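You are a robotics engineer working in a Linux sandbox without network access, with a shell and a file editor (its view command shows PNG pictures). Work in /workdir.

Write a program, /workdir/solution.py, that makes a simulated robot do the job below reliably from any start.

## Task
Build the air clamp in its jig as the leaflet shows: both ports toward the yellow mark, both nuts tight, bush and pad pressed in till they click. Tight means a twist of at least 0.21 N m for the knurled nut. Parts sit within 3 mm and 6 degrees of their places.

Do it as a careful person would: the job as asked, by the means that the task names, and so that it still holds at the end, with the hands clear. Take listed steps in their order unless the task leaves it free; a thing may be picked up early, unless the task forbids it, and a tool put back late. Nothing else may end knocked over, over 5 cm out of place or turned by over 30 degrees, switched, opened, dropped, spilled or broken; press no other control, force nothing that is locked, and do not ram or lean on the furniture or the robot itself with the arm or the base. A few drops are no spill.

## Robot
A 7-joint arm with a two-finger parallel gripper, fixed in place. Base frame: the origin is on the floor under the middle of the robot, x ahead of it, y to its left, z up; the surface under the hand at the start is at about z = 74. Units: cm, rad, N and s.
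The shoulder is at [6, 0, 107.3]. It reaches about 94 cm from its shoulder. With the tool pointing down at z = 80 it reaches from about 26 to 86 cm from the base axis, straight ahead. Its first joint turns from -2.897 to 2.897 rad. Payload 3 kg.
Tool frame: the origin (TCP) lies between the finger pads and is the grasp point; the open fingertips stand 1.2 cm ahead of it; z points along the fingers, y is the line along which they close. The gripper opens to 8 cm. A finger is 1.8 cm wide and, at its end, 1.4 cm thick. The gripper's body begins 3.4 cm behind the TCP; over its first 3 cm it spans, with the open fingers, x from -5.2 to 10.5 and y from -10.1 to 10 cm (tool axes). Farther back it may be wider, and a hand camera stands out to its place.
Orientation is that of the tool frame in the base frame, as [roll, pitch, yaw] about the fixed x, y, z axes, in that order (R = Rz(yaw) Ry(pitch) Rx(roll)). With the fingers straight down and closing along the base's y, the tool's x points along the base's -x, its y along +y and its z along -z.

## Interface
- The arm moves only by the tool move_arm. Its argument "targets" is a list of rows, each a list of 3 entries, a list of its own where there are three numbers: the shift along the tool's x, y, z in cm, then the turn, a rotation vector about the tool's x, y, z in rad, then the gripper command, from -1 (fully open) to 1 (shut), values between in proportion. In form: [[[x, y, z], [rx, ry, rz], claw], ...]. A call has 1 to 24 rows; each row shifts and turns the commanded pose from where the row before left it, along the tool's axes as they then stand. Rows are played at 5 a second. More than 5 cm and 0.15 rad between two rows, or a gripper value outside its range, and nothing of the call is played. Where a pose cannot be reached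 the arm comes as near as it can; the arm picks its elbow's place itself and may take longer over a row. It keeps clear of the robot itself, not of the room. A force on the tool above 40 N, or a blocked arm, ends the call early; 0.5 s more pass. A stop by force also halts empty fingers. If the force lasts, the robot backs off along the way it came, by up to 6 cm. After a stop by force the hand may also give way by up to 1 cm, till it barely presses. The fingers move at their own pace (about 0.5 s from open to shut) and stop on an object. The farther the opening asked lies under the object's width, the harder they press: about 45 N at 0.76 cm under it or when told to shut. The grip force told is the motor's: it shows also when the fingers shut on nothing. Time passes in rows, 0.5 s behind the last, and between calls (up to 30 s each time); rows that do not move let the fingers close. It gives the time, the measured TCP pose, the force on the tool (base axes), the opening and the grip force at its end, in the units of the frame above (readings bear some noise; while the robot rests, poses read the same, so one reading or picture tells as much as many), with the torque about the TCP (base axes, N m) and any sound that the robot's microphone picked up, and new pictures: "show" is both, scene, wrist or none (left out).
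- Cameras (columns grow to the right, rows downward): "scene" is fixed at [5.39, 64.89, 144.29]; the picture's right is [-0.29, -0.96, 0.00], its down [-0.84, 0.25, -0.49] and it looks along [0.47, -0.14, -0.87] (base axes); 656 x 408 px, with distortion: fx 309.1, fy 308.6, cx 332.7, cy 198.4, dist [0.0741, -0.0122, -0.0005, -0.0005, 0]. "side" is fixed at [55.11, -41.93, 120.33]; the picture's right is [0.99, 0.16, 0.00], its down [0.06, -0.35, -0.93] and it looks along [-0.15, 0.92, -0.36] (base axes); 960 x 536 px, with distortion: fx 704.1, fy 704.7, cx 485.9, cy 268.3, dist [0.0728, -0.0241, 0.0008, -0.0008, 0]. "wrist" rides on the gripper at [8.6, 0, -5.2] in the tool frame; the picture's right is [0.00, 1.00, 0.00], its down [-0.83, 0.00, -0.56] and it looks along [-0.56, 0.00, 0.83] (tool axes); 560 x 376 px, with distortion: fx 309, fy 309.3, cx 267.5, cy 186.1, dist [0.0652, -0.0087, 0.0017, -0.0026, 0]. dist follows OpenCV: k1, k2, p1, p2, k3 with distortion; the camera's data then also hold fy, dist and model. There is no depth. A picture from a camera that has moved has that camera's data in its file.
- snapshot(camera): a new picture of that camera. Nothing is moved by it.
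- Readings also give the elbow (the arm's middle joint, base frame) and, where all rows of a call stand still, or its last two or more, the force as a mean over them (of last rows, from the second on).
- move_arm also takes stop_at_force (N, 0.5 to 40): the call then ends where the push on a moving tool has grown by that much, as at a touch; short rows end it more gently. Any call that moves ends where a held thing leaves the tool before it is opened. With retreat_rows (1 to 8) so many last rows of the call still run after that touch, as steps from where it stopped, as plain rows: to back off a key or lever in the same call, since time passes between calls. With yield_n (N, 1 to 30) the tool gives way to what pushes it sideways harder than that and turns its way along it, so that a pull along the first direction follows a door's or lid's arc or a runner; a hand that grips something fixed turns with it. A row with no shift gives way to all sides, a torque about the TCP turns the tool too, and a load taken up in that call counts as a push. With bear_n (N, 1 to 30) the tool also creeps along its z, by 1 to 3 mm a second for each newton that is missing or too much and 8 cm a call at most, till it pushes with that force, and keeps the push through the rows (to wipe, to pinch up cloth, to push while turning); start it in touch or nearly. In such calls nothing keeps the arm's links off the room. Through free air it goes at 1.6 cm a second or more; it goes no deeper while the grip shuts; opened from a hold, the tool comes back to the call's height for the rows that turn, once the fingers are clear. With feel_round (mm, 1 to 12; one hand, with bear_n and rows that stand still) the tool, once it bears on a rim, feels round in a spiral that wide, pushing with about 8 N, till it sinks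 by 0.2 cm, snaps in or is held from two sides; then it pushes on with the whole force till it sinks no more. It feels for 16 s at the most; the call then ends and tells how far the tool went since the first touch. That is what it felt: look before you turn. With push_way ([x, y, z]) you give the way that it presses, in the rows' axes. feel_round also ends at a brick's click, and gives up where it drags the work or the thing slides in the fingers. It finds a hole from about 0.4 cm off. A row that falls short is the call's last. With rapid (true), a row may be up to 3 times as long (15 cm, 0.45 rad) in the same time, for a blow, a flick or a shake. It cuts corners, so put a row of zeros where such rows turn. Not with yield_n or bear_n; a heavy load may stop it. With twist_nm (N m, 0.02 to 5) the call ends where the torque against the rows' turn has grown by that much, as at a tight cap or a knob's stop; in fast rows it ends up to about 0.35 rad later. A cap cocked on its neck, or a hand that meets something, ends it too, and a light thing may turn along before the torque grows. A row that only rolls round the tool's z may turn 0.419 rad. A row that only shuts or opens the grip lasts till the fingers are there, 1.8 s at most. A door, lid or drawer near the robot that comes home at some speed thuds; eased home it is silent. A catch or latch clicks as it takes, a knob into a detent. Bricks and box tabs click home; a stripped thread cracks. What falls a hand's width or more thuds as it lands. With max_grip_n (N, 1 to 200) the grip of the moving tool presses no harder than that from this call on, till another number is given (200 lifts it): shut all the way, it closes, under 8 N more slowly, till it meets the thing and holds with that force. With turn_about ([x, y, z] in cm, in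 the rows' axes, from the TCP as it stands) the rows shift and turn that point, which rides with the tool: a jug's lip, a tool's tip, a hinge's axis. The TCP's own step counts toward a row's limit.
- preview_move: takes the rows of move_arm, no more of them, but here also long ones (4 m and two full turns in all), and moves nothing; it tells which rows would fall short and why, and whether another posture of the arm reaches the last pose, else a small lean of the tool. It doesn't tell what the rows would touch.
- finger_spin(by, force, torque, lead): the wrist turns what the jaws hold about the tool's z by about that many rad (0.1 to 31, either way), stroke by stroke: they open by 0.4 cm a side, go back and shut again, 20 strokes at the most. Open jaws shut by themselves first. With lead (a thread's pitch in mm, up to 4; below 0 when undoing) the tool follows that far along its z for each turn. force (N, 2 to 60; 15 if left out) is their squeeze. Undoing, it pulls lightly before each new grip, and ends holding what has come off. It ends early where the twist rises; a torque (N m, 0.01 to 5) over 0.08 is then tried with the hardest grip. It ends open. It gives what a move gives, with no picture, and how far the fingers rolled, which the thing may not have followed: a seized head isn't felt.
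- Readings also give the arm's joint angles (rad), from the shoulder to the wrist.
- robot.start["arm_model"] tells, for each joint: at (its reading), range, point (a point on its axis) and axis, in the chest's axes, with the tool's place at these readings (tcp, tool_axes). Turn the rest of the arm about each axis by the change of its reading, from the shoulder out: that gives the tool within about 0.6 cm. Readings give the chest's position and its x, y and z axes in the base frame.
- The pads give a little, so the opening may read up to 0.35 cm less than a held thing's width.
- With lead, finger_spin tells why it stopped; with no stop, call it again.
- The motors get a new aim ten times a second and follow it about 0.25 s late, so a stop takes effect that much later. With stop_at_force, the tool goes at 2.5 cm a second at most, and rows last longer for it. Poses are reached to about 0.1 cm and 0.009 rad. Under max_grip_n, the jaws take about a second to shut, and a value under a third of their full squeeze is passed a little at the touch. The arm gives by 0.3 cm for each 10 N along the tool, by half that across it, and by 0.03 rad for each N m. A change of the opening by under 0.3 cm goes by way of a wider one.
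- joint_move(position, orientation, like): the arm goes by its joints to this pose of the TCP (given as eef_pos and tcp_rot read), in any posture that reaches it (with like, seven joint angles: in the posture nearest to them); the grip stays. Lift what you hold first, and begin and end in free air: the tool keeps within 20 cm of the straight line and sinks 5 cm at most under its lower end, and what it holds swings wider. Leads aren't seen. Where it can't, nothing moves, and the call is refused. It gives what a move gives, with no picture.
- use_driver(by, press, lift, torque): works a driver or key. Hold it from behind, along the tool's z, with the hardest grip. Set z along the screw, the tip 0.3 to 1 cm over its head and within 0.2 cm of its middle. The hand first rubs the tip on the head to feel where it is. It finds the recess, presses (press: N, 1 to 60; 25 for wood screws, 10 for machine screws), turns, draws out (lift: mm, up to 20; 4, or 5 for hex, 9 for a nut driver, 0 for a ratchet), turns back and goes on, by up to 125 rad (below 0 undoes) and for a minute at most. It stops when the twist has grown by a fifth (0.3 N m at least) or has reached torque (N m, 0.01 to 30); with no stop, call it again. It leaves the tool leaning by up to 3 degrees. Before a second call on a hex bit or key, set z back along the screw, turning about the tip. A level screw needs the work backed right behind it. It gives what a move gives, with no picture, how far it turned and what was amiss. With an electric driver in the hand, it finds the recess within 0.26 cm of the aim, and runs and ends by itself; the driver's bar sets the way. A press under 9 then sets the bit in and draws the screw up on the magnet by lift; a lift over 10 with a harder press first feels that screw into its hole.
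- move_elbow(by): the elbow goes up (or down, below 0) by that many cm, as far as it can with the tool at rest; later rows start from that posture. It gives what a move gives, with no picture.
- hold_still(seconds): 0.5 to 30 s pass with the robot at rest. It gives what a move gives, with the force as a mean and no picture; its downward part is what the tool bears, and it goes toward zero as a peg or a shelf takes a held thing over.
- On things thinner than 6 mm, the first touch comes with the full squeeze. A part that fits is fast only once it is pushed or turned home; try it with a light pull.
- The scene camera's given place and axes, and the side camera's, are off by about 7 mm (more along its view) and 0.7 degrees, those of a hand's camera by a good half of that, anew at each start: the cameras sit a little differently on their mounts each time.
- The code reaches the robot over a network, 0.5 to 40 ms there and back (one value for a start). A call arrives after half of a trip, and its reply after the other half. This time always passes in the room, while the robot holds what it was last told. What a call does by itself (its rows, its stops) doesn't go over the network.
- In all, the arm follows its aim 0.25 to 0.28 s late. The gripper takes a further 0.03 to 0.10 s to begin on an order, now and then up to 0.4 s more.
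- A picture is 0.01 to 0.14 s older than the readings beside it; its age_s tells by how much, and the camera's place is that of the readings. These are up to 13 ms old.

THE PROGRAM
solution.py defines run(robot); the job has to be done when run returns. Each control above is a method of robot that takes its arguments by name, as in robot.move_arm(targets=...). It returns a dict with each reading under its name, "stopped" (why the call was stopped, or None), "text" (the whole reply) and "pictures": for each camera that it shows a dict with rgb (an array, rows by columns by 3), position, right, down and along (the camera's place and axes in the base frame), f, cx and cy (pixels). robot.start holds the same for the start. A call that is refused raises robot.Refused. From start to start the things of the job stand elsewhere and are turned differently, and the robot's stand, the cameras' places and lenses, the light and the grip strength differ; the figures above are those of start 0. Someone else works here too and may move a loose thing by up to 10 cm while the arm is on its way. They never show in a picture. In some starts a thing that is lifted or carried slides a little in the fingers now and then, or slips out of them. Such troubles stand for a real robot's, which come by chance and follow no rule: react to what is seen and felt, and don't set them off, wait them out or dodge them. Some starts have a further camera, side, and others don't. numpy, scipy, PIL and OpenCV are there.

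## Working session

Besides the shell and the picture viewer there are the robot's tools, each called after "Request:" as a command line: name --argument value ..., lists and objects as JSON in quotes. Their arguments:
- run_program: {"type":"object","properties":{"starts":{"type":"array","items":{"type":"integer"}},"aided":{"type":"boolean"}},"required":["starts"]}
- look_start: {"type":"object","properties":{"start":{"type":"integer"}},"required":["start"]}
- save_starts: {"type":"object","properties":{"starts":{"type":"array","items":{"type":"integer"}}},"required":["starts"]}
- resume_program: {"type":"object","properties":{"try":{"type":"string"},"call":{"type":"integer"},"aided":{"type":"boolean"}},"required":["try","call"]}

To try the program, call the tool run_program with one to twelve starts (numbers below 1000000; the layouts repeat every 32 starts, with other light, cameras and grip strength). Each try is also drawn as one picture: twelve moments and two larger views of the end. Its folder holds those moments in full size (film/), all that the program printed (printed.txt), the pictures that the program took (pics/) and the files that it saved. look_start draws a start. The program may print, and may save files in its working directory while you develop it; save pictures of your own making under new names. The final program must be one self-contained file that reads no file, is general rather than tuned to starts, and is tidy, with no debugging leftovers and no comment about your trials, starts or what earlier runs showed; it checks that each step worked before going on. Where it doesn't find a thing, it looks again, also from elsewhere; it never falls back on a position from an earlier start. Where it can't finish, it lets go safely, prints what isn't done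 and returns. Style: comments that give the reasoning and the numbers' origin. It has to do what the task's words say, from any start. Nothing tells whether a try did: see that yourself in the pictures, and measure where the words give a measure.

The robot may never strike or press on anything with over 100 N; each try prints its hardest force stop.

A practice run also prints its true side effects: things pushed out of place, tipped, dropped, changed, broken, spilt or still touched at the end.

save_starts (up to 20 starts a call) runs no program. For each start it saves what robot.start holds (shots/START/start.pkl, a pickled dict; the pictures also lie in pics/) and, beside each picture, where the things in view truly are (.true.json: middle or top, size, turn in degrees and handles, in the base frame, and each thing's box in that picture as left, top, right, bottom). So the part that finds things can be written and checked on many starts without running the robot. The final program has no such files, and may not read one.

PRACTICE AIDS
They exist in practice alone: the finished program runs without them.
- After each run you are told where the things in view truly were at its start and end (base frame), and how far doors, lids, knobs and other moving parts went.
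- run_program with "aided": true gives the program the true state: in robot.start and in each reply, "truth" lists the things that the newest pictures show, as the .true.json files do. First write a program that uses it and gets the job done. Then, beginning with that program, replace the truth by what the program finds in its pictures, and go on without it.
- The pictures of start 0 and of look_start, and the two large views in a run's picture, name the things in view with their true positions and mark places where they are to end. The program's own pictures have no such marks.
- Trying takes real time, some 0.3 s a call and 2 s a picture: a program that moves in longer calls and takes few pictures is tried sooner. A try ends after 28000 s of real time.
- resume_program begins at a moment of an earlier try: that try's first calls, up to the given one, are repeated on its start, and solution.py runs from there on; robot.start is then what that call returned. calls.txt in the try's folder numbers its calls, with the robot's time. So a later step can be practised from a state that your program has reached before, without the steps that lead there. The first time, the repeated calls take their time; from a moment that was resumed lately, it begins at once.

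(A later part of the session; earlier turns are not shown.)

```bash
cd /workdir; cat src/b_vision.py
```

```text
# -------------------------------------------------------------------------------------- vision

FAINT_EDGE = 0.035        # contrast per pixel (bench = 1) that stands clear of grain and soft shadows
CLEAR_EDGE = 0.12         # from this contrast on an edge counts in full


class Mount:
    """Where the wrist camera sits on the tool; shared by all views, so calibrating updates them."""

    def __init__(self, reading):
        picture = reading["pictures"]["wrist"]
        axes = np.c_[picture["right"], picture["down"], picture["along"]]
        camera = Pose(picture["position"], Rotation.from_matrix(axes).as_matrix())
        self.pose = tool_pose(reading).inverse() @ camera


def tool_pose(reading):
    return Pose(reading["eef_pos"], Rotation.from_euler("xyz", reading["tcp_rot"]).as_matrix())


class View:
    """One wrist picture with the tool's pose at that moment."""

    def __init__(self, reading, mount, held=None):
        picture = reading["pictures"]["wrist"]
        self.mount, self.tool = mount, tool_pose(reading)
        self.carried = [Part(held.kind, held.world(self.tool))] if held else []
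        self.fingers = Shape(blank_boxes=finger_boxes(reading["opening"]))
        self.focal = np.array([picture["f"], picture["fy"]])
        self.centre = np.array([picture["cx"], picture["cy"]])
        self.distortion = picture["dist"]
        image = cv2.GaussianBlur(picture["rgb"].astype(np.float32), (0, 0), 0.6)
        # Most of the brighter pixels show the grey bench: they set white balance and exposure.
        sample = image[::4, ::4].reshape(-1, 3)
        level = sample.sum(1)
        bench = np.median(sample[level >= np.percentile(level, 55)], axis=0)
        self.image = image / bench.astype(np.float32)
        self.size = np.array(image.shape[1::-1])
        # The colour structure tensor: squared contrast per pixel across any direction.
        gx, gy = (cv2.Sobel(self.image, -1, *order) / 8 for order in ((1, 0), (0, 1)))
        self.tensor = np.dstack([(gx * gx).sum(2), (gx * gy).sum(2), (gy * gy).sum(2)])

    @property
    def camera(self):
        return self.tool @ self.mount.pose

    def project(self, points):
        """Pixels of base-frame points; what lies behind or far beside the camera goes off-picture."""
        q = self.camera.local(points)
        depth = np.maximum(q[..., 2], 1e-3)
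        x, y = np.clip(q[..., 0] / depth, -1.6, 1.6), np.clip(q[..., 1] / depth, -1.6, 1.6)
        k1, k2, p1, p2, _ = self.distortion
        r2 = x * x + y * y
        radial = 1 + k1 * r2 + k2 * r2 * r2
        bent = np.stack([x * radial + 2 * p1 * x * y + p2 * (r2 + 2 * x * x),
                         y * radial + 2 * p2 * x * y + p1 * (r2 + 2 * y * y)], -1)
        return bent * self.focal + self.centre

    def onto(self, pixels, z):
        """Where the rays through these pixels meet the level plane at height z."""
        camera = self.camera
        ideal = cv2.undistortPoints(((pixels - self.centre) / self.focal)[:, None], np.eye(3),
                                    np.array(self.distortion))[:, 0]
        rays = np.c_[ideal, np.ones(len(ideal))] @ camera.R.T
        return camera.p + rays * ((z - camera.p[2]) / np.minimum(rays[:, 2], -0.05))[:, None]

    @cached_property
    def edge_pixels(self):
        """The picture's edges: pixels, directions along them and weights."""
        xx, xy, yy = np.moveaxis(self.tensor, -1, 0)
        angle = 0.5 * np.arctan2(2 * xy, xx - yy)
        contrast = np.sqrt((xx + yy + np.hypot(xx - yy, 2 * xy)) / 2)
        dx, dy = ((1000 * contrast * f(angle)).astype(np.int16) for f in (np.cos, np.sin))
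        v, u = np.nonzero(cv2.Canny(dx, dy, 1000 * FAINT_EDGE, 1500 * FAINT_EDGE, L2gradient=True))
        along = np.c_[-np.sin(angle[v, u]), np.cos(angle[v, u])]
        return np.c_[u, v].astype(float), along, np.minimum(contrast[v, u] / CLEAR_EDGE, 1.0)

    def edges_on(self, z):
        """The edges as if they lay at height z: places, unit normals and weighted lengths."""
        pixels, along, weight = self.edge_pixels
        places = self.onto(pixels, z)[:, :2]
        steps = self.onto(pixels + along, z)[:, :2] - places
        length = np.linalg.norm(steps, axis=1)
        near = length < 0.35                         # farther off, a pixel is too coarse to tell
        return places[near], (steps[:, ::-1] * (-1, 1) / length[:, None])[near], (weight * length)[near]

    def patches(self, colour, z, gap):
        """Middle, length, width and direction of each patch of a colour, laid at height z."""
        kernel = cv2.getStructuringElement(cv2.MORPH_ELLIPSE, (gap, gap))
        mask = cv2.morphologyEx(colours(self.image)[colour].astype(np.uint8), cv2.MORPH_CLOSE, kernel)
        for contour in cv2.findContours(mask, cv2.RETR_EXTERNAL, cv2.CHAIN_APPROX_NONE)[0]:
            if len(contour) > 12:
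                outline = self.onto(contour[:, 0].astype(float), z)[:, :2].astype(np.float32)
                middle, (a, b), angle = cv2.minAreaRect(outline)
                yield np.array(middle), max(a, b), min(a, b), np.radians(angle) + (a < b) * np.pi / 2

    def best_shift(self, pixels, normals, reach):
        """The shift, of up to `reach` pixels, that puts most of an outline on edges."""
        steps = np.arange(-reach, reach + 1)
        shifts = np.stack(np.meshgrid(steps, steps), -1).reshape(-1, 2)
        at = np.clip(np.rint(pixels).astype(int) + shifts[:, None], 0, self.size - 1)
        nx, ny = normals.T
        across = (self.tensor[at[..., 1], at[..., 0]] * np.c_[nx * nx, 2 * nx * ny, ny * ny]).sum(2)
        merit = np.tanh(np.sqrt(np.abs(across)) / CLEAR_EDGE).mean(1)
        return shifts[np.argmax(merit - 0.04 * (shifts ** 2).sum(1) / reach ** 2)]

    def inside(self, pixels, margin=4):
        return ((pixels > margin) & (pixels < self.size - 1 - margin)).all(-1)

    def screens(self, part, others):
        """What may hide the part: the others, and whatever else the hand held at the time."""
        return [other for other in others if other is not part and not other.held] + self.carried * (not part.held)

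    def clear(self, points, others=()):
        """Which points are in the picture and hidden neither by the fingers nor by other parts."""
        eye = self.camera.p
        shown = self.inside(self.project(points))
        if not shown.any():
            return shown
        shown &= ~self.fingers.hides(self.tool.local(points), self.tool.local(eye))
        rays = points - eye
        rays /= np.linalg.norm(rays, axis=1)[:, None]
        for other in others:
            pose = other.world(self.tool)
            middle = pose.apply(other.shape.middle) - eye
            if (middle @ middle - (rays @ middle) ** 2).min() < (other.shape.reach + 0.3) ** 2:
                shown &= ~other.shape.hides(pose.local(points), pose.local(eye))
        return shown

    def sample(self, pixels, mode=cv2.INTER_LINEAR):
        grid = np.asarray(pixels, np.float32).reshape(len(pixels), -1, 2)
        values = cv2.remap(self.image, grid[..., 0], grid[..., 1], mode, borderMode=cv2.BORDER_REPLICATE)
        return values.reshape(*np.shape(pixels)[:-1], 3)

    def edge_offsets(self, pixels, normals, radius):
        """Distance along each normal to the likeliest edge within `radius` pixels, and its contrast."""
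        step = 0.5
        t = np.arange(-radius - 1.0, radius + 1.01, step)
        line = pixels[:, None] + t[None, :, None] * normals[:, None]
        profile = self.sample(line, cv2.INTER_CUBIC)
        slope, t = np.linalg.norm(profile[:, 2:] - profile[:, :-2], axis=2), t[1:-1]
        peak = (slope[:, 1:-1] >= slope[:, :-2]) & (slope[:, 1:-1] > slope[:, 2:])
        merit = np.sqrt(slope[:, 1:-1]) * peak * np.exp(-0.8 * (t[1:-1] / radius) ** 2)
        rows, k = np.arange(len(pixels)), merit.argmax(1) + 1
        a, b, c = slope[rows, k - 1], slope[rows, k], slope[rows, k + 1]
        offset = t[k] + step * np.clip(0.5 * (a - c) / (a - 2 * b + c - 1e-9), -1, 1)
        return offset, b * peak[rows, k - 1]


ON_BENCH = (1.0, 1.0, 0, 0, 0, 0.2)          # how free a fit is in x, y, z and the turns about them
PROPPED = (0.5, 0.5, 0.5, 0.3, 0.3, 0.3)


class Match:
    """A part's visible edge points in one view, and how far the picture's edges lie from them."""

    def __init__(self, part, view, others, radius, search=0):
        pose, camera = part.world(view.tool), view.camera
        points, tangents = part.shape.edges(pose.local(camera.p))
        points, tangents = pose.apply(points), tangents @ pose.R.T
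        shown = view.clear(points, view.screens(part, others))
        self.share = shown.mean() if len(shown) else 0.0
        self.count = int(shown.sum())
        self.points = points[shown]
        if not self.count:
            return
        self.pixels = view.project(self.points)
        along = view.project(self.points + 0.01 * tangents[shown]) - self.pixels
        normals = along[:, ::-1] * (-1, 1) / (np.linalg.norm(along, axis=1)[:, None] + 1e-12)
        shift = view.best_shift(self.pixels, normals, search) if search else np.zeros(2)
        self.offset, contrast = view.edge_offsets(self.pixels + shift, normals, radius)
        self.offset += normals @ shift
        self.found = contrast > FAINT_EDGE
        self.weight = self.found * np.minimum(contrast / CLEAR_EDGE, 1.0)
        # Pixels moved along the normal for each cm that a point moves in the base frame.
        q = camera.local(self.points)
        flat = normals * view.focal / q[:, 2:]
        self.gradient = np.c_[flat, -(flat * q[:, :2]).sum(1) / q[:, 2]] @ camera.R.T

    def jacobian(self, frame, origin):
        """Pixels per unit of a twist about `origin`, given in the axes `frame`."""
        return np.c_[self.gradient @ frame, np.cross(self.points - origin, self.gradient) @ frame]


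def fit(parts, views, others=(), freedom=ON_BENCH, search=6, radii=(3, 3, 2, 1.5, 1.5), mount_freedom=None):
    """Moves the parts until their outlines lie on the pictures' edges (robust Gauss-Newton).

    `freedom` is the spread expected about the first guess; 0 holds that coordinate. In the first
    round each outline is sought as a whole within `search` pixels, so that it cannot settle on a
    neighbouring edge. With `mount_freedom` the camera's mount is fitted along with the parts.
    """
    spread = np.concatenate([freedom] * len(parts) + [mount_freedom or (0,) * 6]).astype(float)
    free, moved = np.flatnonzero(spread), np.zeros(len(spread))
    for radius in radii:
        blocks, offsets, weights = [], [], []
        for k, part in enumerate(parts):
            for view in views:
                match = Match(part, view, others, radius, search)
                if match.count < 6:
                    continue
                block = np.zeros((match.count, len(spread)))
                # A held part moves along its own axes and turns about the TCP; any other in the base's axes.
                frame = (part.world(view.tool).R, view.tool.p) if part.held else (np.eye(3), part.pose.p)
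                block[:, 6 * k:6 * k + 6] = match.jacobian(*frame)
                block[:, -6:] = -match.jacobian(view.tool.R, view.camera.p)
                blocks.append(block[:, free])
                offsets.append(match.offset)
                weights.append(match.weight)
        if not blocks:
            return
        J, offset, weight = np.vstack(blocks), np.concatenate(offsets), np.concatenate(weights)
        # Neighbouring edge points share their errors, so each counts as if it were 1.5 px unsure.
        prior, step = (1.5 / spread[free]) ** 2, np.zeros(len(free))
        for scale in (radius + 2 * search, radius + search / 2, radius / 2, radius / 3, radius / 3):
            w = weight / (1 + ((offset - J @ step) / scale) ** 2) ** 2
            step = np.linalg.solve(J.T @ (J * w[:, None]) + np.diag(prior),
                                   J.T @ (w * offset) - prior * moved[free])
        twists = np.zeros(len(spread))
        twists[free] = step
        moved, search = moved + twists, 0
        for k, part in enumerate(parts):
            twist = twists[6 * k:6 * k + 6]
            if part.held:
                part.pose = Pose().nudged((twist.reshape(2, 3) @ part.pose.R.T).ravel()) @ part.pose
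            else:
                part.pose = part.pose.nudged(twist)
        views[0].mount.pose = views[0].mount.pose.nudged(twists[-6:])


def tally(part, views, others=()):
    """Outline points that the pictures bear out, those looked for, and the share of it that is in view."""
    hits = count = seen = 0
    for view in views:
        # One pixel may be off, or at close range the 0.7 mm that the outlines are good to.
        slack = np.clip(0.07 * view.focal[0] / np.linalg.norm(part.world(view.tool).p - view.camera.p), 1.0, 2.0)
        match = Match(part, view, others, slack + 1.0)
        if match.count:
            hits += (match.found & (np.abs(match.offset) < slack)).sum()
            count += match.count
            seen = max(seen, match.share)
    return hits, count, seen


def support(part, views, others=()):
    """Share of the part's visible outline that the pictures bear out, and how much of it is in view.

    Glare and shadow take up to a third of a true outline, and stray edges can fake about a third;
    the thresholds on this share lie between the two.
    """
    hits, count, seen = tally(part, views, others)
    return hits / max(count, 1), seen


def refit(part, views, others, freedom, search):
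    """Fits a part that may have been disturbed, and returns its support.

    A fit finds only what is near, so a block that fits badly is tried from further off as well:
    turned about its upright, and in the hand also tipped between the pads or slid along its tie rod.
    """
    def trial(guess):
        part.pose = guess
        fit([part], views, others, freedom, search)
        return support(part, views, others)[0], part.pose

    pivot, upright = Pose() if part.held else Pose(part.pose.p), part.pose.R[:, 2]
    steps = [np.r_[0, 0, 0, 0.08 * upright], np.r_[0, 0, 0, 0, 0.08, 0], np.r_[0.3 * upright, 0, 0, 0]]
    best = trial(part.pose)
    for step in (steps if part.held else steps[:1]) * 2:
        if best[0] < 0.75 and part.kind not in RESTS:
            guesses = [pivot.nudged(k * step) @ pivot.inverse() @ best[1] for k in range(-4, 5)]
            best = max(best, *map(trial, guesses), key=lambda entry: entry[0])
    score, part.pose = best
    return score


class Plan:
    """A square grid on the bench."""

    def __init__(self, middle, half, cell):
        self.cell, self.corner, self.size = cell, np.array(middle[:2], float) - half, int(2 * half / cell)
        self.xy = self.corner + cell * np.stack(np.meshgrid(*[np.arange(self.size)] * 2), -1)

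    def cells(self, points):
        """Rows and columns of the points; those outside go to the border."""
        index = np.clip(np.rint((points[..., :2] - self.corner) / self.cell), 0, self.size - 1).astype(int)
        return index[..., 1], index[..., 0]

    def at(self, z, stride=1):
        xy = self.xy[::stride, ::stride]
        return np.dstack([xy, np.full(xy.shape[:2], z)])

    def peaks(self, votes, views, z, blur):
        """The places with the most votes for each view that shows them, best first: (votes, x, y)."""
        cover = 0.7 + sum(view.inside(view.project(self.at(z, 8)), 0).astype(np.float32) for view in views)
        votes[[0, -1]] = votes[:, [0, -1]] = 0
        score = cv2.GaussianBlur(votes, (0, 0), blur / self.cell) / cv2.resize(cover, votes.shape)
        rows, columns = np.nonzero((score > 0) & (score == cv2.dilate(score, np.ones((9, 9), np.uint8))))
        return sorted(zip(score[rows, columns], *self.xy[rows, columns].T), reverse=True)


def colours(image):
    """Masks of the job's colours in a white-balanced picture, by ratios that shading leaves alone."""
    r, g, b = np.moveaxis(image + 0.02, -1, 0)
    return {
        "blue": (b > 1.45 * r) & (b > 1.08 * g),
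        "red": (r > 2.1 * g) & (g < 1.45 * b),
        "orange": (r > 1.45 * g) & (g > 1.45 * b),
        "yellow": (r < 1.45 * g) & (r > 0.95 * g) & (g > 1.28 * b),
        "black": np.maximum(np.maximum(r, g), b) < 0.36,
    }


def find_jig(view, bench_z):
    """The jig, if this view shows it: a yellow strip of the mark's size with the fences beside it."""
    best, best_score = None, 0.5
    for middle, length, width, angle in view.patches("yellow", bench_z + PLATE, 5):
        if not (4.5 < length < 7.5 and 0.9 < width < 2.6):
            continue
        for yaw in (angle + side + off for side in (0, np.pi) for off in (-0.07, 0, 0.07)):
            jig = Part("jig", standing(*(middle + polar(yaw + np.pi / 2, 4.96)[:2]), bench_z, yaw))
            fit([jig], [view], freedom=(1, 1, 0.7, 0, 0, 0.2), radii=(4, 4, 3, 2, 1.5))
            score, seen = support(jig, [view])
            if score > best_score and seen > 0.6:
                best, best_score = jig, score
    return best


def rim_candidates(kind, views, plan, bench_z, count):
    """Places where the views agree on circles like this part's level rims (a Hough vote)."""
    _, _, bore, radius, _, top, chamfer = SHAPES[kind].tubes[0 if kind == "piston" else -1]
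    rims = [radius - chamfer / 2] + [bore + chamfer / 2] * bool(bore)
    votes = np.zeros((plan.size, plan.size), np.float32)
    for view in views:
        places, normals, lengths = view.edges_on(bench_z + top)
        for r in rims:
            for side in (-1, 1):
                np.add.at(votes, plan.cells(places + side * r * normals), lengths / r)
    return [Part(kind, standing(x, y, bench_z)) for _, x, y in plan.peaks(votes, views, bench_z + top, 0.16)[:count]]


def patch_candidates(kind, views, bench_z):
    """Patches of the colour and about the size of a block or of the washers' holder."""
    x0, x1, y0, y1, _, top = SHAPES[kind].boxes[0]
    tried = []
    for view in views:
        for gap in (3, 11):                          # the wider one bridges a tie rod in front
            for middle, length, width, angle in view.patches(TINT[kind], bench_z + top, gap):
                sized = -0.9 < length - (x1 - x0) < 2.5 and -0.9 < width - (y1 - y0) < 2.5
                if sized and all(apart(middle, other) > 0.5 for other in tried):
                    tried.append(middle)
                    yield Part(kind, standing(*middle, bench_z, angle))


TINT = {"rear block": "blue", "front block": "blue", "holder": "black", "ring": "orange", "pad": "red",
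        "washer": "black", "nut": "yellow", "bush": "yellow", "spacer": None, "barrel": None, "piston": None}


def top_colours(part, views, others=()):
    """White-balanced colours of the part's top face, from all views that show it."""
    if len(part.shape.boxes):
        x0, x1, y0, y1, _, z = part.shape.boxes[0]
        spots = np.array([(x * x1, y * y1, z) for x in (-0.85, -0.55, 0.55, 0.85) for y in (-0.75, 0.75)])
    else:
        _, _, bore, radius, _, z, _ = part.shape.tubes[0 if part.kind == "piston" else -1]
        spots = np.array([polar(a, (max(bore, 0.5) + radius) / 2) + UP * z for a in np.arange(12) * np.pi / 6])
    found = [np.zeros((0, 3))]
    for view in views:
        points = part.world(view.tool).apply(spots)
        shown = view.clear(points, view.screens(part, others))
        if shown.any():
            found.append(view.sample(view.project(points[shown])))
    return np.vstack(found)


def tinted(part, views, others=()):
    """Whether the part has its kind's colour; glare may whiten metal in some of the views."""
    spots = top_colours(part, views, others)
    if not len(spots):
        return False
    shares = {name: mask.mean() for name, mask in colours(spots).items()}
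    if TINT[part.kind]:
        return shares[TINT[part.kind]] > 0.3
    return sum(shares.values()) < 0.25


def find_port(block, views, others):
    """Turns the block's pose round if the port's blue collar shows more at its +y than at its -y."""
    middle = block.shape.boxes[1, 4:].mean()
    collar = np.array([[(0.55 * np.cos(a), y, middle + 0.55 * np.sin(a)) for y in np.linspace(3.85, 4.3, 5)]
                       for a in np.linspace(0.6, np.pi - 0.6, 7)])
    evidence = 0.0
    for side in (-1, 1):
        levels = []
        for view in views:
            pose, eye = block.world(view.tool), view.camera.p
            points = pose.apply(collar * (1, side, 1))
            # Where the block lies before or behind the spot, its own blue would be taken for a collar.
            beyond = pose.local(points[:, 0] + 0.2 * (points[:, 0] - eye))
            body = Shape(blank_boxes=block.shape.boxes[:1] + (-0.2, 0.2) * 3)
            shown = view.clear(points[:, 2], view.screens(block, others))
            shown &= ~body.hides(beyond, pose.local(eye))
            if shown.sum() > 2:
                r, _, b = np.moveaxis(view.sample(view.project(points[shown])), -1, 0)
                levels.append(((b - r) / (b + r + 0.1)).max(1).mean())
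        evidence -= side * (np.median(levels) - 0.06 if levels else 0.0)
    if evidence < 0:
        block.pose = block.pose @ standing(0, 0, 0, np.pi)


def find_parts(kinds, views, plan, bench_z, known, least=0.55):
    """One part for each entry of `kinds`, as far as the views show them; best borne out first."""
    scored = []
    for kind in set(kinds):
        if len(SHAPES[kind].boxes):
            candidates = patch_candidates(kind, views, bench_z)
        else:
            candidates = rim_candidates(kind, views, plan, bench_z, 8)
        for part in candidates:
            near = [view for view in views if view.inside(view.project(part.pose.p), -20)]
            if any(overlap(part, other) for other in known) or not tinted(part, near, known):
                continue
            fit([part], near, known, search=8 if len(part.shape.boxes) else 0)
            score, seen = support(part, near, known)
            if score > least and seen > 0.6 and tinted(part, near, known):
                scored.append((score, part))
    found, wanted = [], list(kinds)
    for _, part in sorted(scored, key=lambda entry: -entry[0]):
        if part.kind in wanted and not any(overlap(part, other) for other in [*known, *found]):
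            wanted.remove(part.kind)
            found.append(part)
            if part.kind.endswith("block"):
                find_port(part, views, [*known, *found])
    return found


def overlap(a, b):
    """Whether either part's middle lies within the other's footprint."""
    def within(part, point):
        return (np.abs(part.pose.local(point) - part.shape.middle) < (part.shape.high - part.shape.low) / 2)[:2].all()
    return not (a.held or b.held) and (within(a, b.pose.p) or within(b, a.pose.p))


def stray_places(kind, views, plan, floors, known):
    """Places on the level floors where edges gather that no known part explains, the likeliest first."""
    shape, found = SHAPES[kind], []
    if TINT[kind] not in (None, "black"):            # a bright colour stands out in front of anything else
        known = [other for other in known if TINT.get(other.kind) == TINT[kind]]
    for floor, allowed in floors:
        z = floor + min(shape.high[0], shape.high[2])            # about the height of its outline, however it lies
        votes = np.zeros((plan.size, plan.size), np.float32)
        for view in views:
            pixels, _, weights = view.edge_pixels
            if TINT[kind]:
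                tint = cv2.dilate(colours(view.image)[TINT[kind]].astype(np.uint8), np.ones((5, 5), np.uint8))
                weights = weights * tint[pixels[:, 1].astype(int), pixels[:, 0].astype(int)]
            points = view.onto(pixels, z)
            stray = view.clear(view.onto(pixels, floor + 0.15), known) & allowed(points)
            lengths = weights * np.linalg.norm(points - view.camera.p, axis=1)
            np.add.at(votes, plan.cells(points[stray]), lengths[stray])
        found += [(*peak, floor) for peak in plan.peaks(votes, views, z, 0.5 * shape.reach)[:9]]
    return [np.array(peak[1:]) for peak in sorted(found, reverse=True)]


def resting(kind, place, tilt, azimuth):
    return Part(kind, SHAPES[kind].laid(place, turn_z(azimuth) @ rotation([0.0, tilt, 0.0])))


def tilted_guesses(kind, places, tilts):
    """The part at each place and tilt; turned in steps that move its ends by about 8 mm."""
    count = int(8 * SHAPES[kind].reach)
    return [resting(kind, place, tilt, 2 * np.pi * k / count)
            for place in places for tilt in tilts for k in range(1 if tilt in (0, OVER) else count)]


def best_guess(guesses, views, known, freedom):
    """Fits the guesses; returns the best and the share of its outline that the close views bear out.

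    Points borne out count for it and the others against it: by their share alone, a guess that
    leaves out a bore which is plain to see would do as well as the right one.
    """
    def merit(part):
        hits, count, seen = tally(part, views, known)
        return 2 * hits - count if seen > 0.55 else -np.inf

    for part in guesses:
        fit([part], views, known, (2, 2, 0, 0, 0, 0.3), search=int(6 + 3 * part.shape.reach), radii=(4, 3))
    guesses = sorted(guesses, key=merit)[-8:]
    for part in guesses * 2:
        fit([part], views, known, freedom, search=3)
    best = max((part for part in guesses if merit(part) > 0 and tinted(part, views, known)), key=merit, default=None)
    return best, support(best, views, known)[0] if best else 0.0


def recognise_block(guess, views, known):
    """The block near a guess, if it lies about the right way up on whatever it has landed on."""
    tilts = [(0, 0, 0), (0.35, 0, 0), (-0.35, 0, 0), (0, 0.2, 0), (0, -0.2, 0)]
    guesses = [Part(guess.kind, patch.pose @ Pose(R=rotation(tilt))) for rise in (0.5, 1.7)
               for patch in patch_candidates(guess.kind, views, guess.pose.p[2] + rise)
               for tilt in tilts if apart(patch.pose.p, guess.pose.p) < 6.0]
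    block, score = best_guess(guesses, views, known, PROPPED)
    if score < 0.6:
        return None
    find_port(block, views, known)
    return block


def recognise(guess, places, views, known):
    """The round part near a guess or at one of the places: at rest on its floor, or else propped on something."""
    kind = guess.kind
    part, score = best_guess([guess] + tilted_guesses(kind, places, RESTS[kind]), views, known, ON_BENCH)
    if score < 0.8:
        tilts = np.arange(0.5, max(RESTS[kind]), 0.55)
        guesses = tilted_guesses(kind, places, tilts) + ([Part(kind, part.pose)] if part else [])
        propped, better = best_guess(guesses, views, known, PROPPED)
        if better > max(score + 0.1, 0.65):          # with more freedom it has to fit plainly better
            return propped
    return part if score > 0.55 else None
```

```bash
cd /workdir; cat src/c_arm.py src/d_room.py src/e_plan.py
```

```text
# ----------------------------------------------------------------------------------------- arm

HEADING_RANGE = (-1.55, 3.3)    # heading less bearing that keeps joint 7 well within its range
SWIVEL = 0.5                    # of a raised elbow, either way about the line from shoulder to hand
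SETTLE = 3                      # resting rows: the arm lags 0.3 s and a picture is 0.14 s old


def wrist_point(tool):
    """Where joints 5 and 6 meet: 20.7 behind the TCP and 8.8 toward the robot (from arm_model)."""
    z = tool.R[:, 2]
    outward = np.cross(polar(bearing(tool.p) + np.pi / 2), z)
    return tool.p - 20.7 * z + 8.8 * unit(outward)


def forearm_spheres(tool):
    """Middles of spheres that cover wrist and forearm, for each place that the elbow may take.

    The wrist lies on the elbow's side of the tool's axis, and the forearm bulges 8.2 along joint 6.
    The forearm's axis starts about 40.7 from the shoulder and 45 from the hand's hub (arm_model).
    """
    z = tool.R[:, 2]
    hub = tool.p - 20.7 * z
    span, out = np.linalg.norm(hub - SHOULDER), unit(hub - SHOULDER)
    along, side = (span ** 2 + 40.7 ** 2 - 45.0 ** 2) / (2 * span), unit(np.cross(UP, out))
    # With the hand turned half round and pointing out, joint 5 is at its end and the elbow gives way.
    widest = 1.5 if twist_of(tool) > np.pi and pointing(tool)[0] > 0.6 else SWIVEL
    swivels = np.arange(SWIVEL, -widest - 0.01, -0.25)
    aside = np.outer(np.cos(swivels), np.cross(out, side)) + np.outer(np.sin(swivels), side)
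    elbows = SHOULDER + along * out + np.sqrt(max(40.7 ** 2 - along ** 2, 25.0)) * aside
    # An elbow about in line with the hand lets the wrist stay on the robot's side.
    pins = np.cross(z, elbows - hub)
    pins = unit(np.where(np.linalg.norm(pins, axis=1, keepdims=True) < 8.8, side, pins))
    wrists = hub + 8.8 * np.cross(pins, z)
    back = unit(elbows - wrists)
    return np.vstack([hub, wrists, wrists + 8.2 * pins, wrists + 6.0 * pins + 11.0 * back, wrists + 22.0 * back])


def stretch(tool):
    """Shoulder to wrist; 71.9 with the arm straight (from arm_model)."""
    return float(np.linalg.norm(wrist_point(tool) - SHOULDER))


def pointing(tool):
    """The way that the fingers point: away from the shoulder, to the left of that, and up."""
    return turn_z(bearing(tool.p)).T @ tool.R[:, 2]


def twist_of(tool):
    """The heading relative to the bearing, on the branch that joint 7 allows."""
    middle = sum(HEADING_RANGE) / 2
    return middle + wrap(heading_of(tool.R) - bearing(tool.p) - middle)


class Arm:
    """Moves the tool to poses in the base frame. `aim` is the commanded pose, `tool` the measured."""

    def __init__(self, robot):
        self.robot, self.reading = robot, robot.start
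        self.mount = Mount(robot.start)
        self.aim, self.claw = self.tool, -1.0
        self.sounds = []
        self.stuck = False                           # a row has fallen short since the last unwinding

    @property
    def tool(self):
        return tool_pose(self.reading)

    @property
    def opening(self):
        return self.reading["opening"]

    @property
    def clicked(self):
        """Whether the last sound of a press fit was that of its going home."""
        return bool(self.sounds) and self.sounds[-1] != "pop"

    @property
    def leaning(self):
        """Whether a link of the arm touched something in the last call."""
        return "leant on" in self.reading.get("text", "")

    @property
    def flipped(self):
        """Whether joint 5 has turned the wrist over, as it does for a hand that points far out."""
        return abs(self.reading["joint angles"][4]) > np.pi / 2

    def play(self, poses, look=False, rest=0, **options):
        """Runs through the poses, a row each. Returns why it stopped early, or None."""
        poses = list(poses)
        poses += [poses[-1] if poses else self.aim] * max(rest, SETTLE * look)
        while poses:
            rows, first = [], self.aim
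            for pose in poses[:24]:
                step = self.aim.inverse() @ pose
                rows.append([step.p.tolist(), Rotation.from_matrix(step.R).as_rotvec().tolist(), self.claw])
                self.aim = Pose(pose.p, Rotation.from_matrix(pose.R).as_matrix())
            poses = poses[24:]
            if look and not poses:
                options["show"] = "wrist"
            self.reading = self.robot.move_arm(targets=rows, **options)
            heard = "".join(re.findall(r"heard:.*", self.reading["text"]))
            self.sounds += re.findall(r"snap|click|pop", heard)
            stopped, way = self.reading["stopped"], self.aim.p - first.p
            if "out of reach" in self.reading["text"]:
                stopped, self.stuck = stopped or "out of reach", True
            if stopped and "row's line" in stopped and way.any():      # the robot tells where its aim is now
                self.aim = Pose(first.p + way * ((self.tool.p - first.p) @ way) / (way @ way), self.aim.R)
            elif stopped:
                self.aim = self.tool
            if stopped:
                return stopped
        return None

    def reckon(self):
        """Rows are relative, so `aim` drifts on long ways. At rest in free air it is drawn to the tool."""
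        turn = Rotation.from_matrix(self.tool.R @ self.aim.R.T).as_rotvec()
        self.aim = self.aim.nudged(np.r_[0.7 * (self.tool.p - self.aim.p), 0.4 * turn])

    def raise_elbow(self):
        """The elbow stays where the last swing left it, maybe far out to a side; it belongs on top."""
        side = polar(bearing(self.tool.apply((0, 0, -20.7))) + np.pi / 2)
        if abs((self.reading["elbow"] - SHOULDER) @ side) > 7.0:     # 0.3 rad of swivel
            self.reading = self.robot.move_elbow(by=20.0)

    def unwind(self, height):
        """Goes by the joints into the plain posture: fingers down, elbow on top, joints 3 and 5 at zero."""
        direction = float(bearing(self.tool.p))
        for radius in (50.0, 58.0, 43.0):            # it may find no way to one of these
            with suppress(self.robot.Refused):
                self.reading = self.robot.joint_move(
                    position=(SHOULDER * (1, 1, 0) + polar(direction, radius) + UP * height).tolist(),
                    orientation=Rotation.from_matrix(tool_axes(direction)).as_euler("xyz").tolist(),
                    like=[direction, 0.0, 0.0, 2.2, 0.0, 1.2, 0.0])
                break
        self.aim, self.stuck = self.tool, False

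    def line(self, goal, step=3.0, start=None):
        """Poses along the straight way to the goal; rows stay within 5 cm and 0.15 rad."""
        start = start or self.aim
        turn = Rotation.from_matrix(goal.R @ start.R.T).as_rotvec()
        count = int(max(np.linalg.norm(goal.p - start.p) / step, np.linalg.norm(turn) / 0.12)) + 1
        return [start.nudged(np.r_[goal.p - start.p, turn] * k / count) for k in range(1, count + 1)]

    def swing(self, goal, start=None):
        """Poses round the shoulder to the goal, with the hand turning the way joint 7 can."""
        ends = []
        for pose in (start or self.aim, goal):
            lean = Rotation.from_matrix(tool_axes(heading_of(pose.R)).T @ pose.R).as_rotvec()
            ends.append(np.r_[bearing(pose.p), apart(pose.p, SHOULDER), pose.p[2], twist_of(pose), lean])
        a, b = ends
        way = np.hypot(np.linalg.norm(b[1:3] - a[1:3]), (b[0] - a[0]) * max(a[1], b[1]))
        turn = np.hypot(b[0] + b[3] - a[0] - a[3], np.linalg.norm(b[4:] - a[4:]))
        count = int(1.25 * max(way / 4.2, turn / 0.135)) + 1
        poses = []
        for k in range(1, count + 1):
            share = k / count
            s = a + (b - a) * (share - 0.2 * np.sin(2 * np.pi * share) / (2 * np.pi))   # eased ends
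            place = SHOULDER * (1, 1, 0) + polar(s[0], s[1]) + UP * s[2]
            poses.append(Pose(place, tool_axes(s[0] + s[3]) @ rotation(s[4:])))
        return poses

    def view(self, held=None):
        """A picture from where the arm rests, taken with the last move if that asked for one."""
        if "wrist" not in self.reading["pictures"] or self.reading["stopped"]:
            self.play([], look=True)
        return View(self.reading, self.mount, held)

    def set_opening(self, opening):
        """Takes effect with the next rows."""
        self.claw = float(np.clip(1.0 - opening / 4.0, -1.0, 1.0))

    def feel(self, goal, force, speed=2.5, **options):
        """Goes straight to the goal at `speed` cm/s; True if a touch of `force` ended that early.

        The last 5 mm go at 0.8 cm/s at most, so that a touch there is a soft one.
        """
        way = goal.p - self.aim.p
        poses = self.line(goal, min(speed, 0.8) / 5)
        if np.linalg.norm(way) > 0.7:
            near = goal.shifted(-0.5 * way / np.linalg.norm(way))
            poses = self.line(near, speed / 5) + self.line(goal, min(speed, 0.8) / 5, near)
        return bool(self.play(poses, stop_at_force=force, **options))

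    def roll(self, angle, step=0.4, **options):
        """Turns about the tool's z; positive is the way a nut goes on. Such rows may turn 0.419 rad."""
        count, start = int(abs(angle) / step) + 1, self.aim
        return self.play([start @ standing(0, 0, 0, angle * k / count) for k in range(1, count + 1)], **options)

    def trim(self, miss, within):
        """Friction leaves the arm up to 1 mm off its aim; the aim is set off till `miss()` is small."""
        for _ in range(5):
            if np.linalg.norm(miss()) < within or self.leaning:
                return
            self.play(self.line(self.aim.shifted(0.7 * miss())), rest=2)


# ---------------------------------------------------------------------------------------- room

def open_edges(view, parts, bench_z):
    """A view's edges at bench level, less those of the parts: a block may lie in line with a border."""
    places, normals, lengths = view.edges_on(bench_z)
    shown = view.clear(np.c_[places, np.full(len(places), bench_z + 0.15)], parts)
    return places[shown], normals[shown], lengths[shown]


def find_line(edges, origin, outward):
    """The nearest long straight edge, 12 to 60 cm from the origin in about that direction.

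    Returns a frame on it (y pointing outward) and the edge's points along it, or None.
    """
    (places, normals, lengths), bench_z = edges, origin[2]
    places, bins, best = places - origin[:2], np.arange(12.0, 60.0, 0.2), (0.0, None, None)
    for angle in outward + np.arange(-0.3, 0.3, 0.006):
        normal = polar(angle)[:2]
        aligned = np.abs(normals @ normal) > 0.98
        votes = np.convolve(np.histogram(places[aligned] @ normal, bins, weights=lengths[aligned])[0],
                            (1, 1, 1), "same")
        if votes.max() > best[0]:
            best = votes.max(), angle, bins[np.argmax(votes > 0.6 * votes.max())] + 0.2
    length, angle, distance = best
    if length < 12.0:
        return None
    frame = standing(*(origin + polar(angle, distance))[:2], bench_z, angle - np.pi / 2)
    local = frame.local(np.c_[places + origin[:2], np.full(len(places), bench_z)])
    on_line = (np.abs(local[:, 1]) < 0.4) & (np.abs(normals @ frame.R[:2, 1]) > 0.98)
    return frame, local[on_line, 0]


def sheet(frame, x0, x1, profile, radius):
    """Spheres covering the surface swept by a profile of (y, z) corners from x0 to x1."""
    section = np.vstack([np.linspace(a, b, int(np.hypot(*np.subtract(a, b)) / 1.5) + 2)
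                         for a, b in zip(profile, profile[1:])])
    points = np.array([(x, y, z) for x in np.linspace(x0, x1, int((x1 - x0) / 1.5) + 2) for y, z in section])
    return np.c_[frame.apply(points), np.full(len(points), radius)]


class Room:
    """The bench's borders and what stands on them: the leaflet behind, a cabinet at a side."""
    LEAFLET = (42.0, 19.3, 26.5)             # wide, leaning back, high
    CABINET = (1.7, 25.5)                    # its wall beyond the bench's edge, its top over the bench

    def __init__(self, views, jig, parts):
        self.z, self.borders, obstacles = jig.pose.p[2], [], [np.zeros((0, 4))]
        edges = [np.concatenate(column) for column in zip(*(open_edges(view, parts, self.z) for view in views))]
        for quarter in range(4):
            line = find_line(edges, jig.pose.p, jig.pose.yaw + quarter * np.pi / 2)
            if line is None:
                continue
            frame, along = line
            self.borders.append(frame)
            if quarter == 1:
                obstacles.append(self._leaflet(frame, along))
            elif quarter != 3:
                obstacles += self._cabinet(frame, views)
        self.spheres = np.vstack(obstacles)

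    def _leaflet(self, frame, along):
        """Covers every stretch of the leaflet's width that holds about all of the foot line."""
        width, depth, height = self.LEAFLET
        starts = np.arange(-60.0, 20.0, 0.5)
        held = ((along > starts[:, None]) & (along < starts[:, None] + width)).sum(1)
        likely = starts[held >= 0.98 * held.max()]
        return sheet(frame, likely.min(), likely.max() + width, [(0.0, 0.0), (depth, height)], 0.5)

    def _cabinet(self, frame, views):
        """A cabinet shows as blue just beyond the edge; its drawer handles stand 4 cm proud."""
        gap, height = self.CABINET
        along = np.arange(-45.0, 45.0)
        points = frame.apply(np.c_[along, np.full((len(along), 2), (2.5, 0.0))])
        blue = seen = 0
        for view in views:
            shown = view.clear(points)
            blue, seen = blue + shown * colours(view.sample(view.project(points)))["blue"], seen + shown
        there = along[blue > 0.5 * seen]
        if len(there) < 8:
            return []
        profile = [(gap, 0.0), (gap, height), (gap + 15.0, height)]
        return [sheet(frame, there.min() - 6.0, there.max() + 6.0, profile, 0.7)]

    def hides(self, point, eye):
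        """Whether leaflet or cabinet stand in the line of sight; their spheres lie 1.5 apart."""
        sight = np.linspace(point, eye, 40)[5:, None]
        return np.linalg.norm(sight - self.spheres[:, :3], axis=2).min(initial=99.0) < 1.5

    def inset(self, points):
        """How far inside the nearest border the points lie."""
        return np.min([-border.local(points)[..., 1] for border in self.borders]
                      + [np.full(np.shape(points)[:-1], 99.0)], axis=0)


# The hand in the tool's axes, from the given spans and from side pictures of it.
HAND = np.array([
    (-2.1, 2.1, -10.4, 10.4, -5.0, -PALM), (-2.7, 2.7, -10.4, 10.4, -7.0, -5.0),
    (-3.2, 3.2, -10.4, 10.4, -10.0, -7.0), (-5.2, -2.6, -1.5, 1.5, -7.8, -4.4),          # body, plug
    (7.3, 10.8, -1.3, 1.3, -7.5, -4.2), (3.0, 7.3, -1.3, 1.3, -10.0, -5.5),              # camera, stalk
    (-4.5, 4.5, -4.5, 4.5, -16.0, -10.0), (-3.0, 3.0, -10.0, 11.0, -16.0, -10.0)])       # flange, cable
HAND_CORNERS = np.array([(box[i], box[j], box[k]) for box in HAND for i in (0, 1) for j in (2, 3) for k in (4, 5)])
WRIST_RADIUS = 5.5


def box_gap(boxes, spheres):
    """Least distance between boxes and spheres (x, y, z, radius) in the same axes."""
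    if not len(spheres):
        return np.inf
    boxes = np.asarray(boxes)[:, None]
    out = np.maximum(boxes[..., 0::2] - spheres[:, :3], spheres[:, :3] - boxes[..., 1::2])
    distance = np.linalg.norm(np.maximum(out, 0), axis=2) + np.minimum(out.max(2), 0)
    return float((distance - spheres[:, 3]).min())


def spheres_in(frame, spheres, reach):
    local = np.c_[frame.local(spheres[:, :3]), spheres[:, 3]]
    return local[np.abs(local[:, :3]).max(1) < reach]


def tips_height(tool):
    return tool.apply([(-PAD_HALF, 0, TIP), (PAD_HALF, 0, TIP)])[:, 2].min()


def clearance(tool, opening, spheres, bench_z, own=None):
    """Least gap between hand or wrist and the obstacles. `own` is the part between the fingers."""
    every = spheres if own is None else np.vstack([spheres, own])
    links = forearm_spheres(tool)
    tall = every[every[:, 2] > links[:, 2].min() - WRIST_RADIUS - 3.0]
    if own is not None:     # the grip sets how low the fingertips go; only what is higher is in their way
        spheres = spheres[spheres[:, 2] > tips_height(tool)]
    return min(box_gap(finger_boxes(opening), spheres_in(tool, spheres, 10.0)),
               box_gap(HAND, spheres_in(tool, every, 18.0)),
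               tool.apply(HAND_CORNERS)[:, 2].min() - bench_z,
               links[:, 2].min() - WRIST_RADIUS - bench_z,
               (np.linalg.norm(tall[:, None, :3] - links, axis=2) - tall[:, 3:]).min(initial=99) - WRIST_RADIUS)


# --------------------------------------------------------------------------------------- grips

LEANS = (0.0, -0.15, 0.15, -0.3, 0.3, -0.45, 0.45, -0.6, 0.6)
TIGHT = 0.25                    # least clearance that is accepted


class Grip:
    """How a kind of part is held: across `width`, the fingertips `tips` above its underside.

    A round part is gripped on its axis from any side. A block is gripped at one of its `spots`
    along its length, with the hand at one of `turns` to it. `play` is the gap at each open finger.
    A part that has fallen over is gripped at `waist` along its axis.
    """

    def __init__(self, width, tips, play=0.6, leans=LEANS, spots=(0.0,), turns=None, waist=None):
        self.width, self.tips, self.play, self.waist = width, tips, play, waist
        self.leans, self.spots, self.turns = leans, spots, turns

    def tool(self, spot, turn, lean):
        """In the part's axes. A leaning finger reaches lowest with one corner, so the grip moves toward that."""
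        R = tool_axes(turn, lean)
        anchor = np.array([PAD_HALF * np.clip(lean / 0.785, -1, 1), 0.0, TIP])
        rise = (PAD_HALF - abs(anchor[0])) * np.sin(abs(lean))
        return Pose((spot, 0.0, self.tips + rise) - R @ anchor, R)

    def ways(self, pose):
        """Each way to hold the part: what stays the same while it is carried, the tool, a cost."""
        for lean, spot in product(self.leans, self.spots):
            for turn, cost in self.turns or [(k * np.pi / 18, 0.0) for k in range(36)]:
                key = (lean, spot, turn) if self.turns else lean
                yield key, pose @ self.tool(spot, turn, lean), cost + 0.8 * abs(lean)


GRIPS = {
    # The body cannot be reached between the tie rods, so the block is lifted by one of them;
    # closing along the line of the rods lets the pads, not friction, bear its overhang.
    "rear block": Grip(0.76, 10.4, 0.8, LEANS[:7], (-TIE, TIE),
                       [(side + off, abs(off)) for side in (-np.pi / 2, np.pi / 2) for off in (0, -0.4, 0.4)]),
    # 3 cm off the middle the fingers miss the port and the hand's body misses the piston rod.
    "front block": Grip(4.96, 0.8, 0.6, LEANS, (-3.1, 3.1), [(0.0, 0.0), (np.pi, 0.0)]),
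    # Only a hand that leans far gets down between the tie rods.
    "ring": Grip(3.0, 0.12, 0.5, LEANS + (-0.85,), waist=0.4),
    "barrel": Grip(4.66, 6.3, waist=6.0),
    "piston": Grip(1.16, 9.8, 0.8, waist=5.0),
    "spacer": Grip(2.4, 0.9, waist=1.3),
    "bush": Grip(2.64, 1.65, waist=1.85),
    "washer": Grip(2.3, 0.07, 0.5, waist=0.2),
    "nut": Grip(2.96, 1.1, 0.5, waist=1.35),         # the fingertips stay above the jig's plate and the bush
    "pad": Grip(2.6, 0.6, waist=1.3),
}


def reachable(tool, sideways=0.47):
    """Within the arm's stretch, off the robot's own body, and with the wrist joints mid-range."""
    outward, aside, _ = pointing(tool)
    spare = 0.3 * (outward > 0.6)                    # pointing far out, joint 5 takes over part of the turn
    return (stretch(tool) < 71.0 and apart(wrist_point(tool), SHOULDER) > 22.0 and abs(aside) < sideways
            and HEADING_RANGE[0] <= twist_of(tool) <= HEADING_RANGE[1] + spare)


def worth(gap):
    """Half a cm of clearance covers the errors; more is welcome but counts for little."""
    return np.interp(gap, (0.0, 0.5, 2.0), (0.0, 0.6, 0.85))


def grip_options(part, pose, play, spheres, bench_z):
    """For the part standing at `pose`: the best tool pose for each way of holding it, with a merit."""
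    grip, own, options = GRIPS[part.kind], part.spheres(pose), {}
    spheres = spheres[np.hypot(*(spheres[:, :2] - pose.p[:2]).T) < 48.0]
    for key, tool, cost in grip.ways(pose):
        cost += 0.03 * abs(twist_of(tool) - sum(HEADING_RANGE) / 2)
        if not reachable(tool) or (key in options and options[key][0] >= worth(np.inf) - cost):
            continue
        gap = clearance(tool, grip.width + 2 * play, spheres, bench_z, own)
        merit = worth(gap) - cost
        if gap > TIGHT and (key not in options or merit > options[key][0]):
            options[key] = merit, tool
    return options


def pairings(take, put):
    """The ways of holding that suit both ends of a carry, best first: (merit, take pose, put pose)."""
    pairs = [(min(take[key][0], put[key][0]) + 0.2 * max(take[key][0], put[key][0]), take[key][1], put[key][1])
             for key in take if key in put]
    return sorted(pairs, key=lambda pair: -pair[0])


def cross_grips(part, spheres, bench_z):
    """Tool poses, with merits, that take a fallen round part across its axis at all kinds of lean.

    It is best held in the pads' front half; beside a step only their end or a corner gets at it.
    A flat part may also be taken askew, as the closing fingers square it.
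    """
    grip, own, options = GRIPS[part.kind], part.spheres(), {}
    waist, flat = part.pose.apply(UP * grip.waist), part.shape.high[2] < part.shape.high[0]
    for side, lean in product(range(36), (-0.88, -0.6, -0.3, 0.0, 0.25, 0.46)):      # the ends: just off the bench
        R = tool_axes(part.azimuth + side * np.pi / 18, lean)
        skew = abs(R[:, 1] @ part.pose.R[:, 2])
        if skew > 0.1 + 0.4 * flat:
            continue
        for aside, ahead in ((0.0, 0.55), (0.0, 0.95), (0.6, 0.95), (-0.6, 0.95), (0.0, TIP)):
            tool = Pose(waist - R @ (aside, 0.0, ahead), R)
            tool = tool.shifted(UP * max(part.floor + 0.1 - tips_height(tool), 0.0))
            if tool.local(waist)[2] > TIP + 0.05 or not reachable(tool):
                continue
            gap = clearance(tool, grip.width + 2 * grip.play, spheres, bench_z, own)
            if gap > TIGHT:
                options[side, lean] = worth(gap) - ahead ** 2 - abs(aside) / 2 - 2 * skew, tool
                break
    return options


def drags(part, spheres, bench_z):
    """Poses in which the shut fingertips bear on a part's top, for the stroke that best draws it into the open."""
    own, walls = part.spheres(), spheres[spheres[:, 2] > part.middle[2]]
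    spots = [part.middle + polar(k * np.pi / 3, 0.7 * part.shape.high[0] * (k > 0)) for k in range(7)]
    spots = [np.r_[spot[:2], own[np.hypot(*(own[:, :2] - spot[:2]).T) < 0.6 * part.shape.reach, 2].max(initial=0.0)]
             for spot in spots]

    def room(stroke):
        """The narrowest place on its way counts most."""
        places = [part.middle + share * stroke for share in (0.2, 0.5, 1.0)]
        gaps = [(np.hypot(*(walls[:, :2] - place[:2]).T) - walls[:, 3]).min() for place in places]
        return min(gaps) + 0.2 * gaps[-1]

    def gap(tool):
        return clearance(tool, 0.0, spheres, bench_z, own) if reachable(tool) else 0.0

    axes = [(tool_axes(k * np.pi / 18, lean), lean) for lean in (*LEANS, -0.85, -1.0) for k in range(36)]
    tools = [(Pose(spot - R @ (PAD_HALF * np.sign(lean), 0.0, TIP), R), lean)    # their lowest edge is on the spot
             for spot in spots for R, lean in axes]
    tools = [(start, tool, lean) for tool, lean in tools if (start := gap(tool)) > TIGHT]
    for stroke in sorted((polar(k * np.pi / 6, 2.8) for k in range(12)), key=room, reverse=True):
        options = {(k, *stroke): (worth(min(start, end)) - 0.5 * abs(lean), tool)
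                   for k, (start, tool, lean) in enumerate(tools) if (end := gap(tool.shifted(stroke))) > TIGHT}
        if options:
            return options
    return {}


def landing(part, holds, places, spheres, bench_z):
    """The best way to put a part down, as near upright as it will go: (hold, its pose, tool).

    `holds` are poses of the part in the hand, with merits. Leaning the hand the other way tips the part
    by up to 1.3 rad at bench level, and one let go within 0.33 rad of a rest drops into that.
    """
    ways = []
    for (merit, hold), lean in product(holds, np.arange(-1.2, 0.5, 0.04)):
        tilt = Pose(R=tool_axes(0.0, lean) @ hold.R).tilt
        rest = min(RESTS.get(part.kind, (0,)), key=lambda rest: abs(rest - tilt))
        ways.append((abs(rest - tilt) > 0.33, rest + 2 * abs(rest - tilt) - 0.4 * merit, hold, lean))
    for _, _, hold, lean in sorted(ways, key=lambda way: way[:2]):
        # Not a twist of half a turn: a hand that lies low and points straight out brings joint 5 to its end.
        for twist, place in product((0.0, 0.5, -0.5, 1.0, -1.0, 1.6, 2.2, 2.7), places):
            pose = part.shape.laid(place, tool_axes(bearing(place) + twist, lean) @ hold.R)
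            tool = pose @ hold.inverse()
            drop = UP * max(bench_z + 0.05 - tips_height(tool), 0.0)             # the fingertips may get there first
            tool = tool.shifted(drop)
            if drop[2] > 0.9 or tool.apply(HAND_CORNERS)[:, 2].min() < bench_z + TIGHT:
                break
            own = part.spheres(pose.shifted(drop))
            if reachable(tool, 1.0) and clearance(tool, 8.0, spheres, bench_z, own) > TIGHT:
                return hold, pose.shifted(drop), tool
    raise Trouble("there is no way to put the " + part.kind + " down")
```

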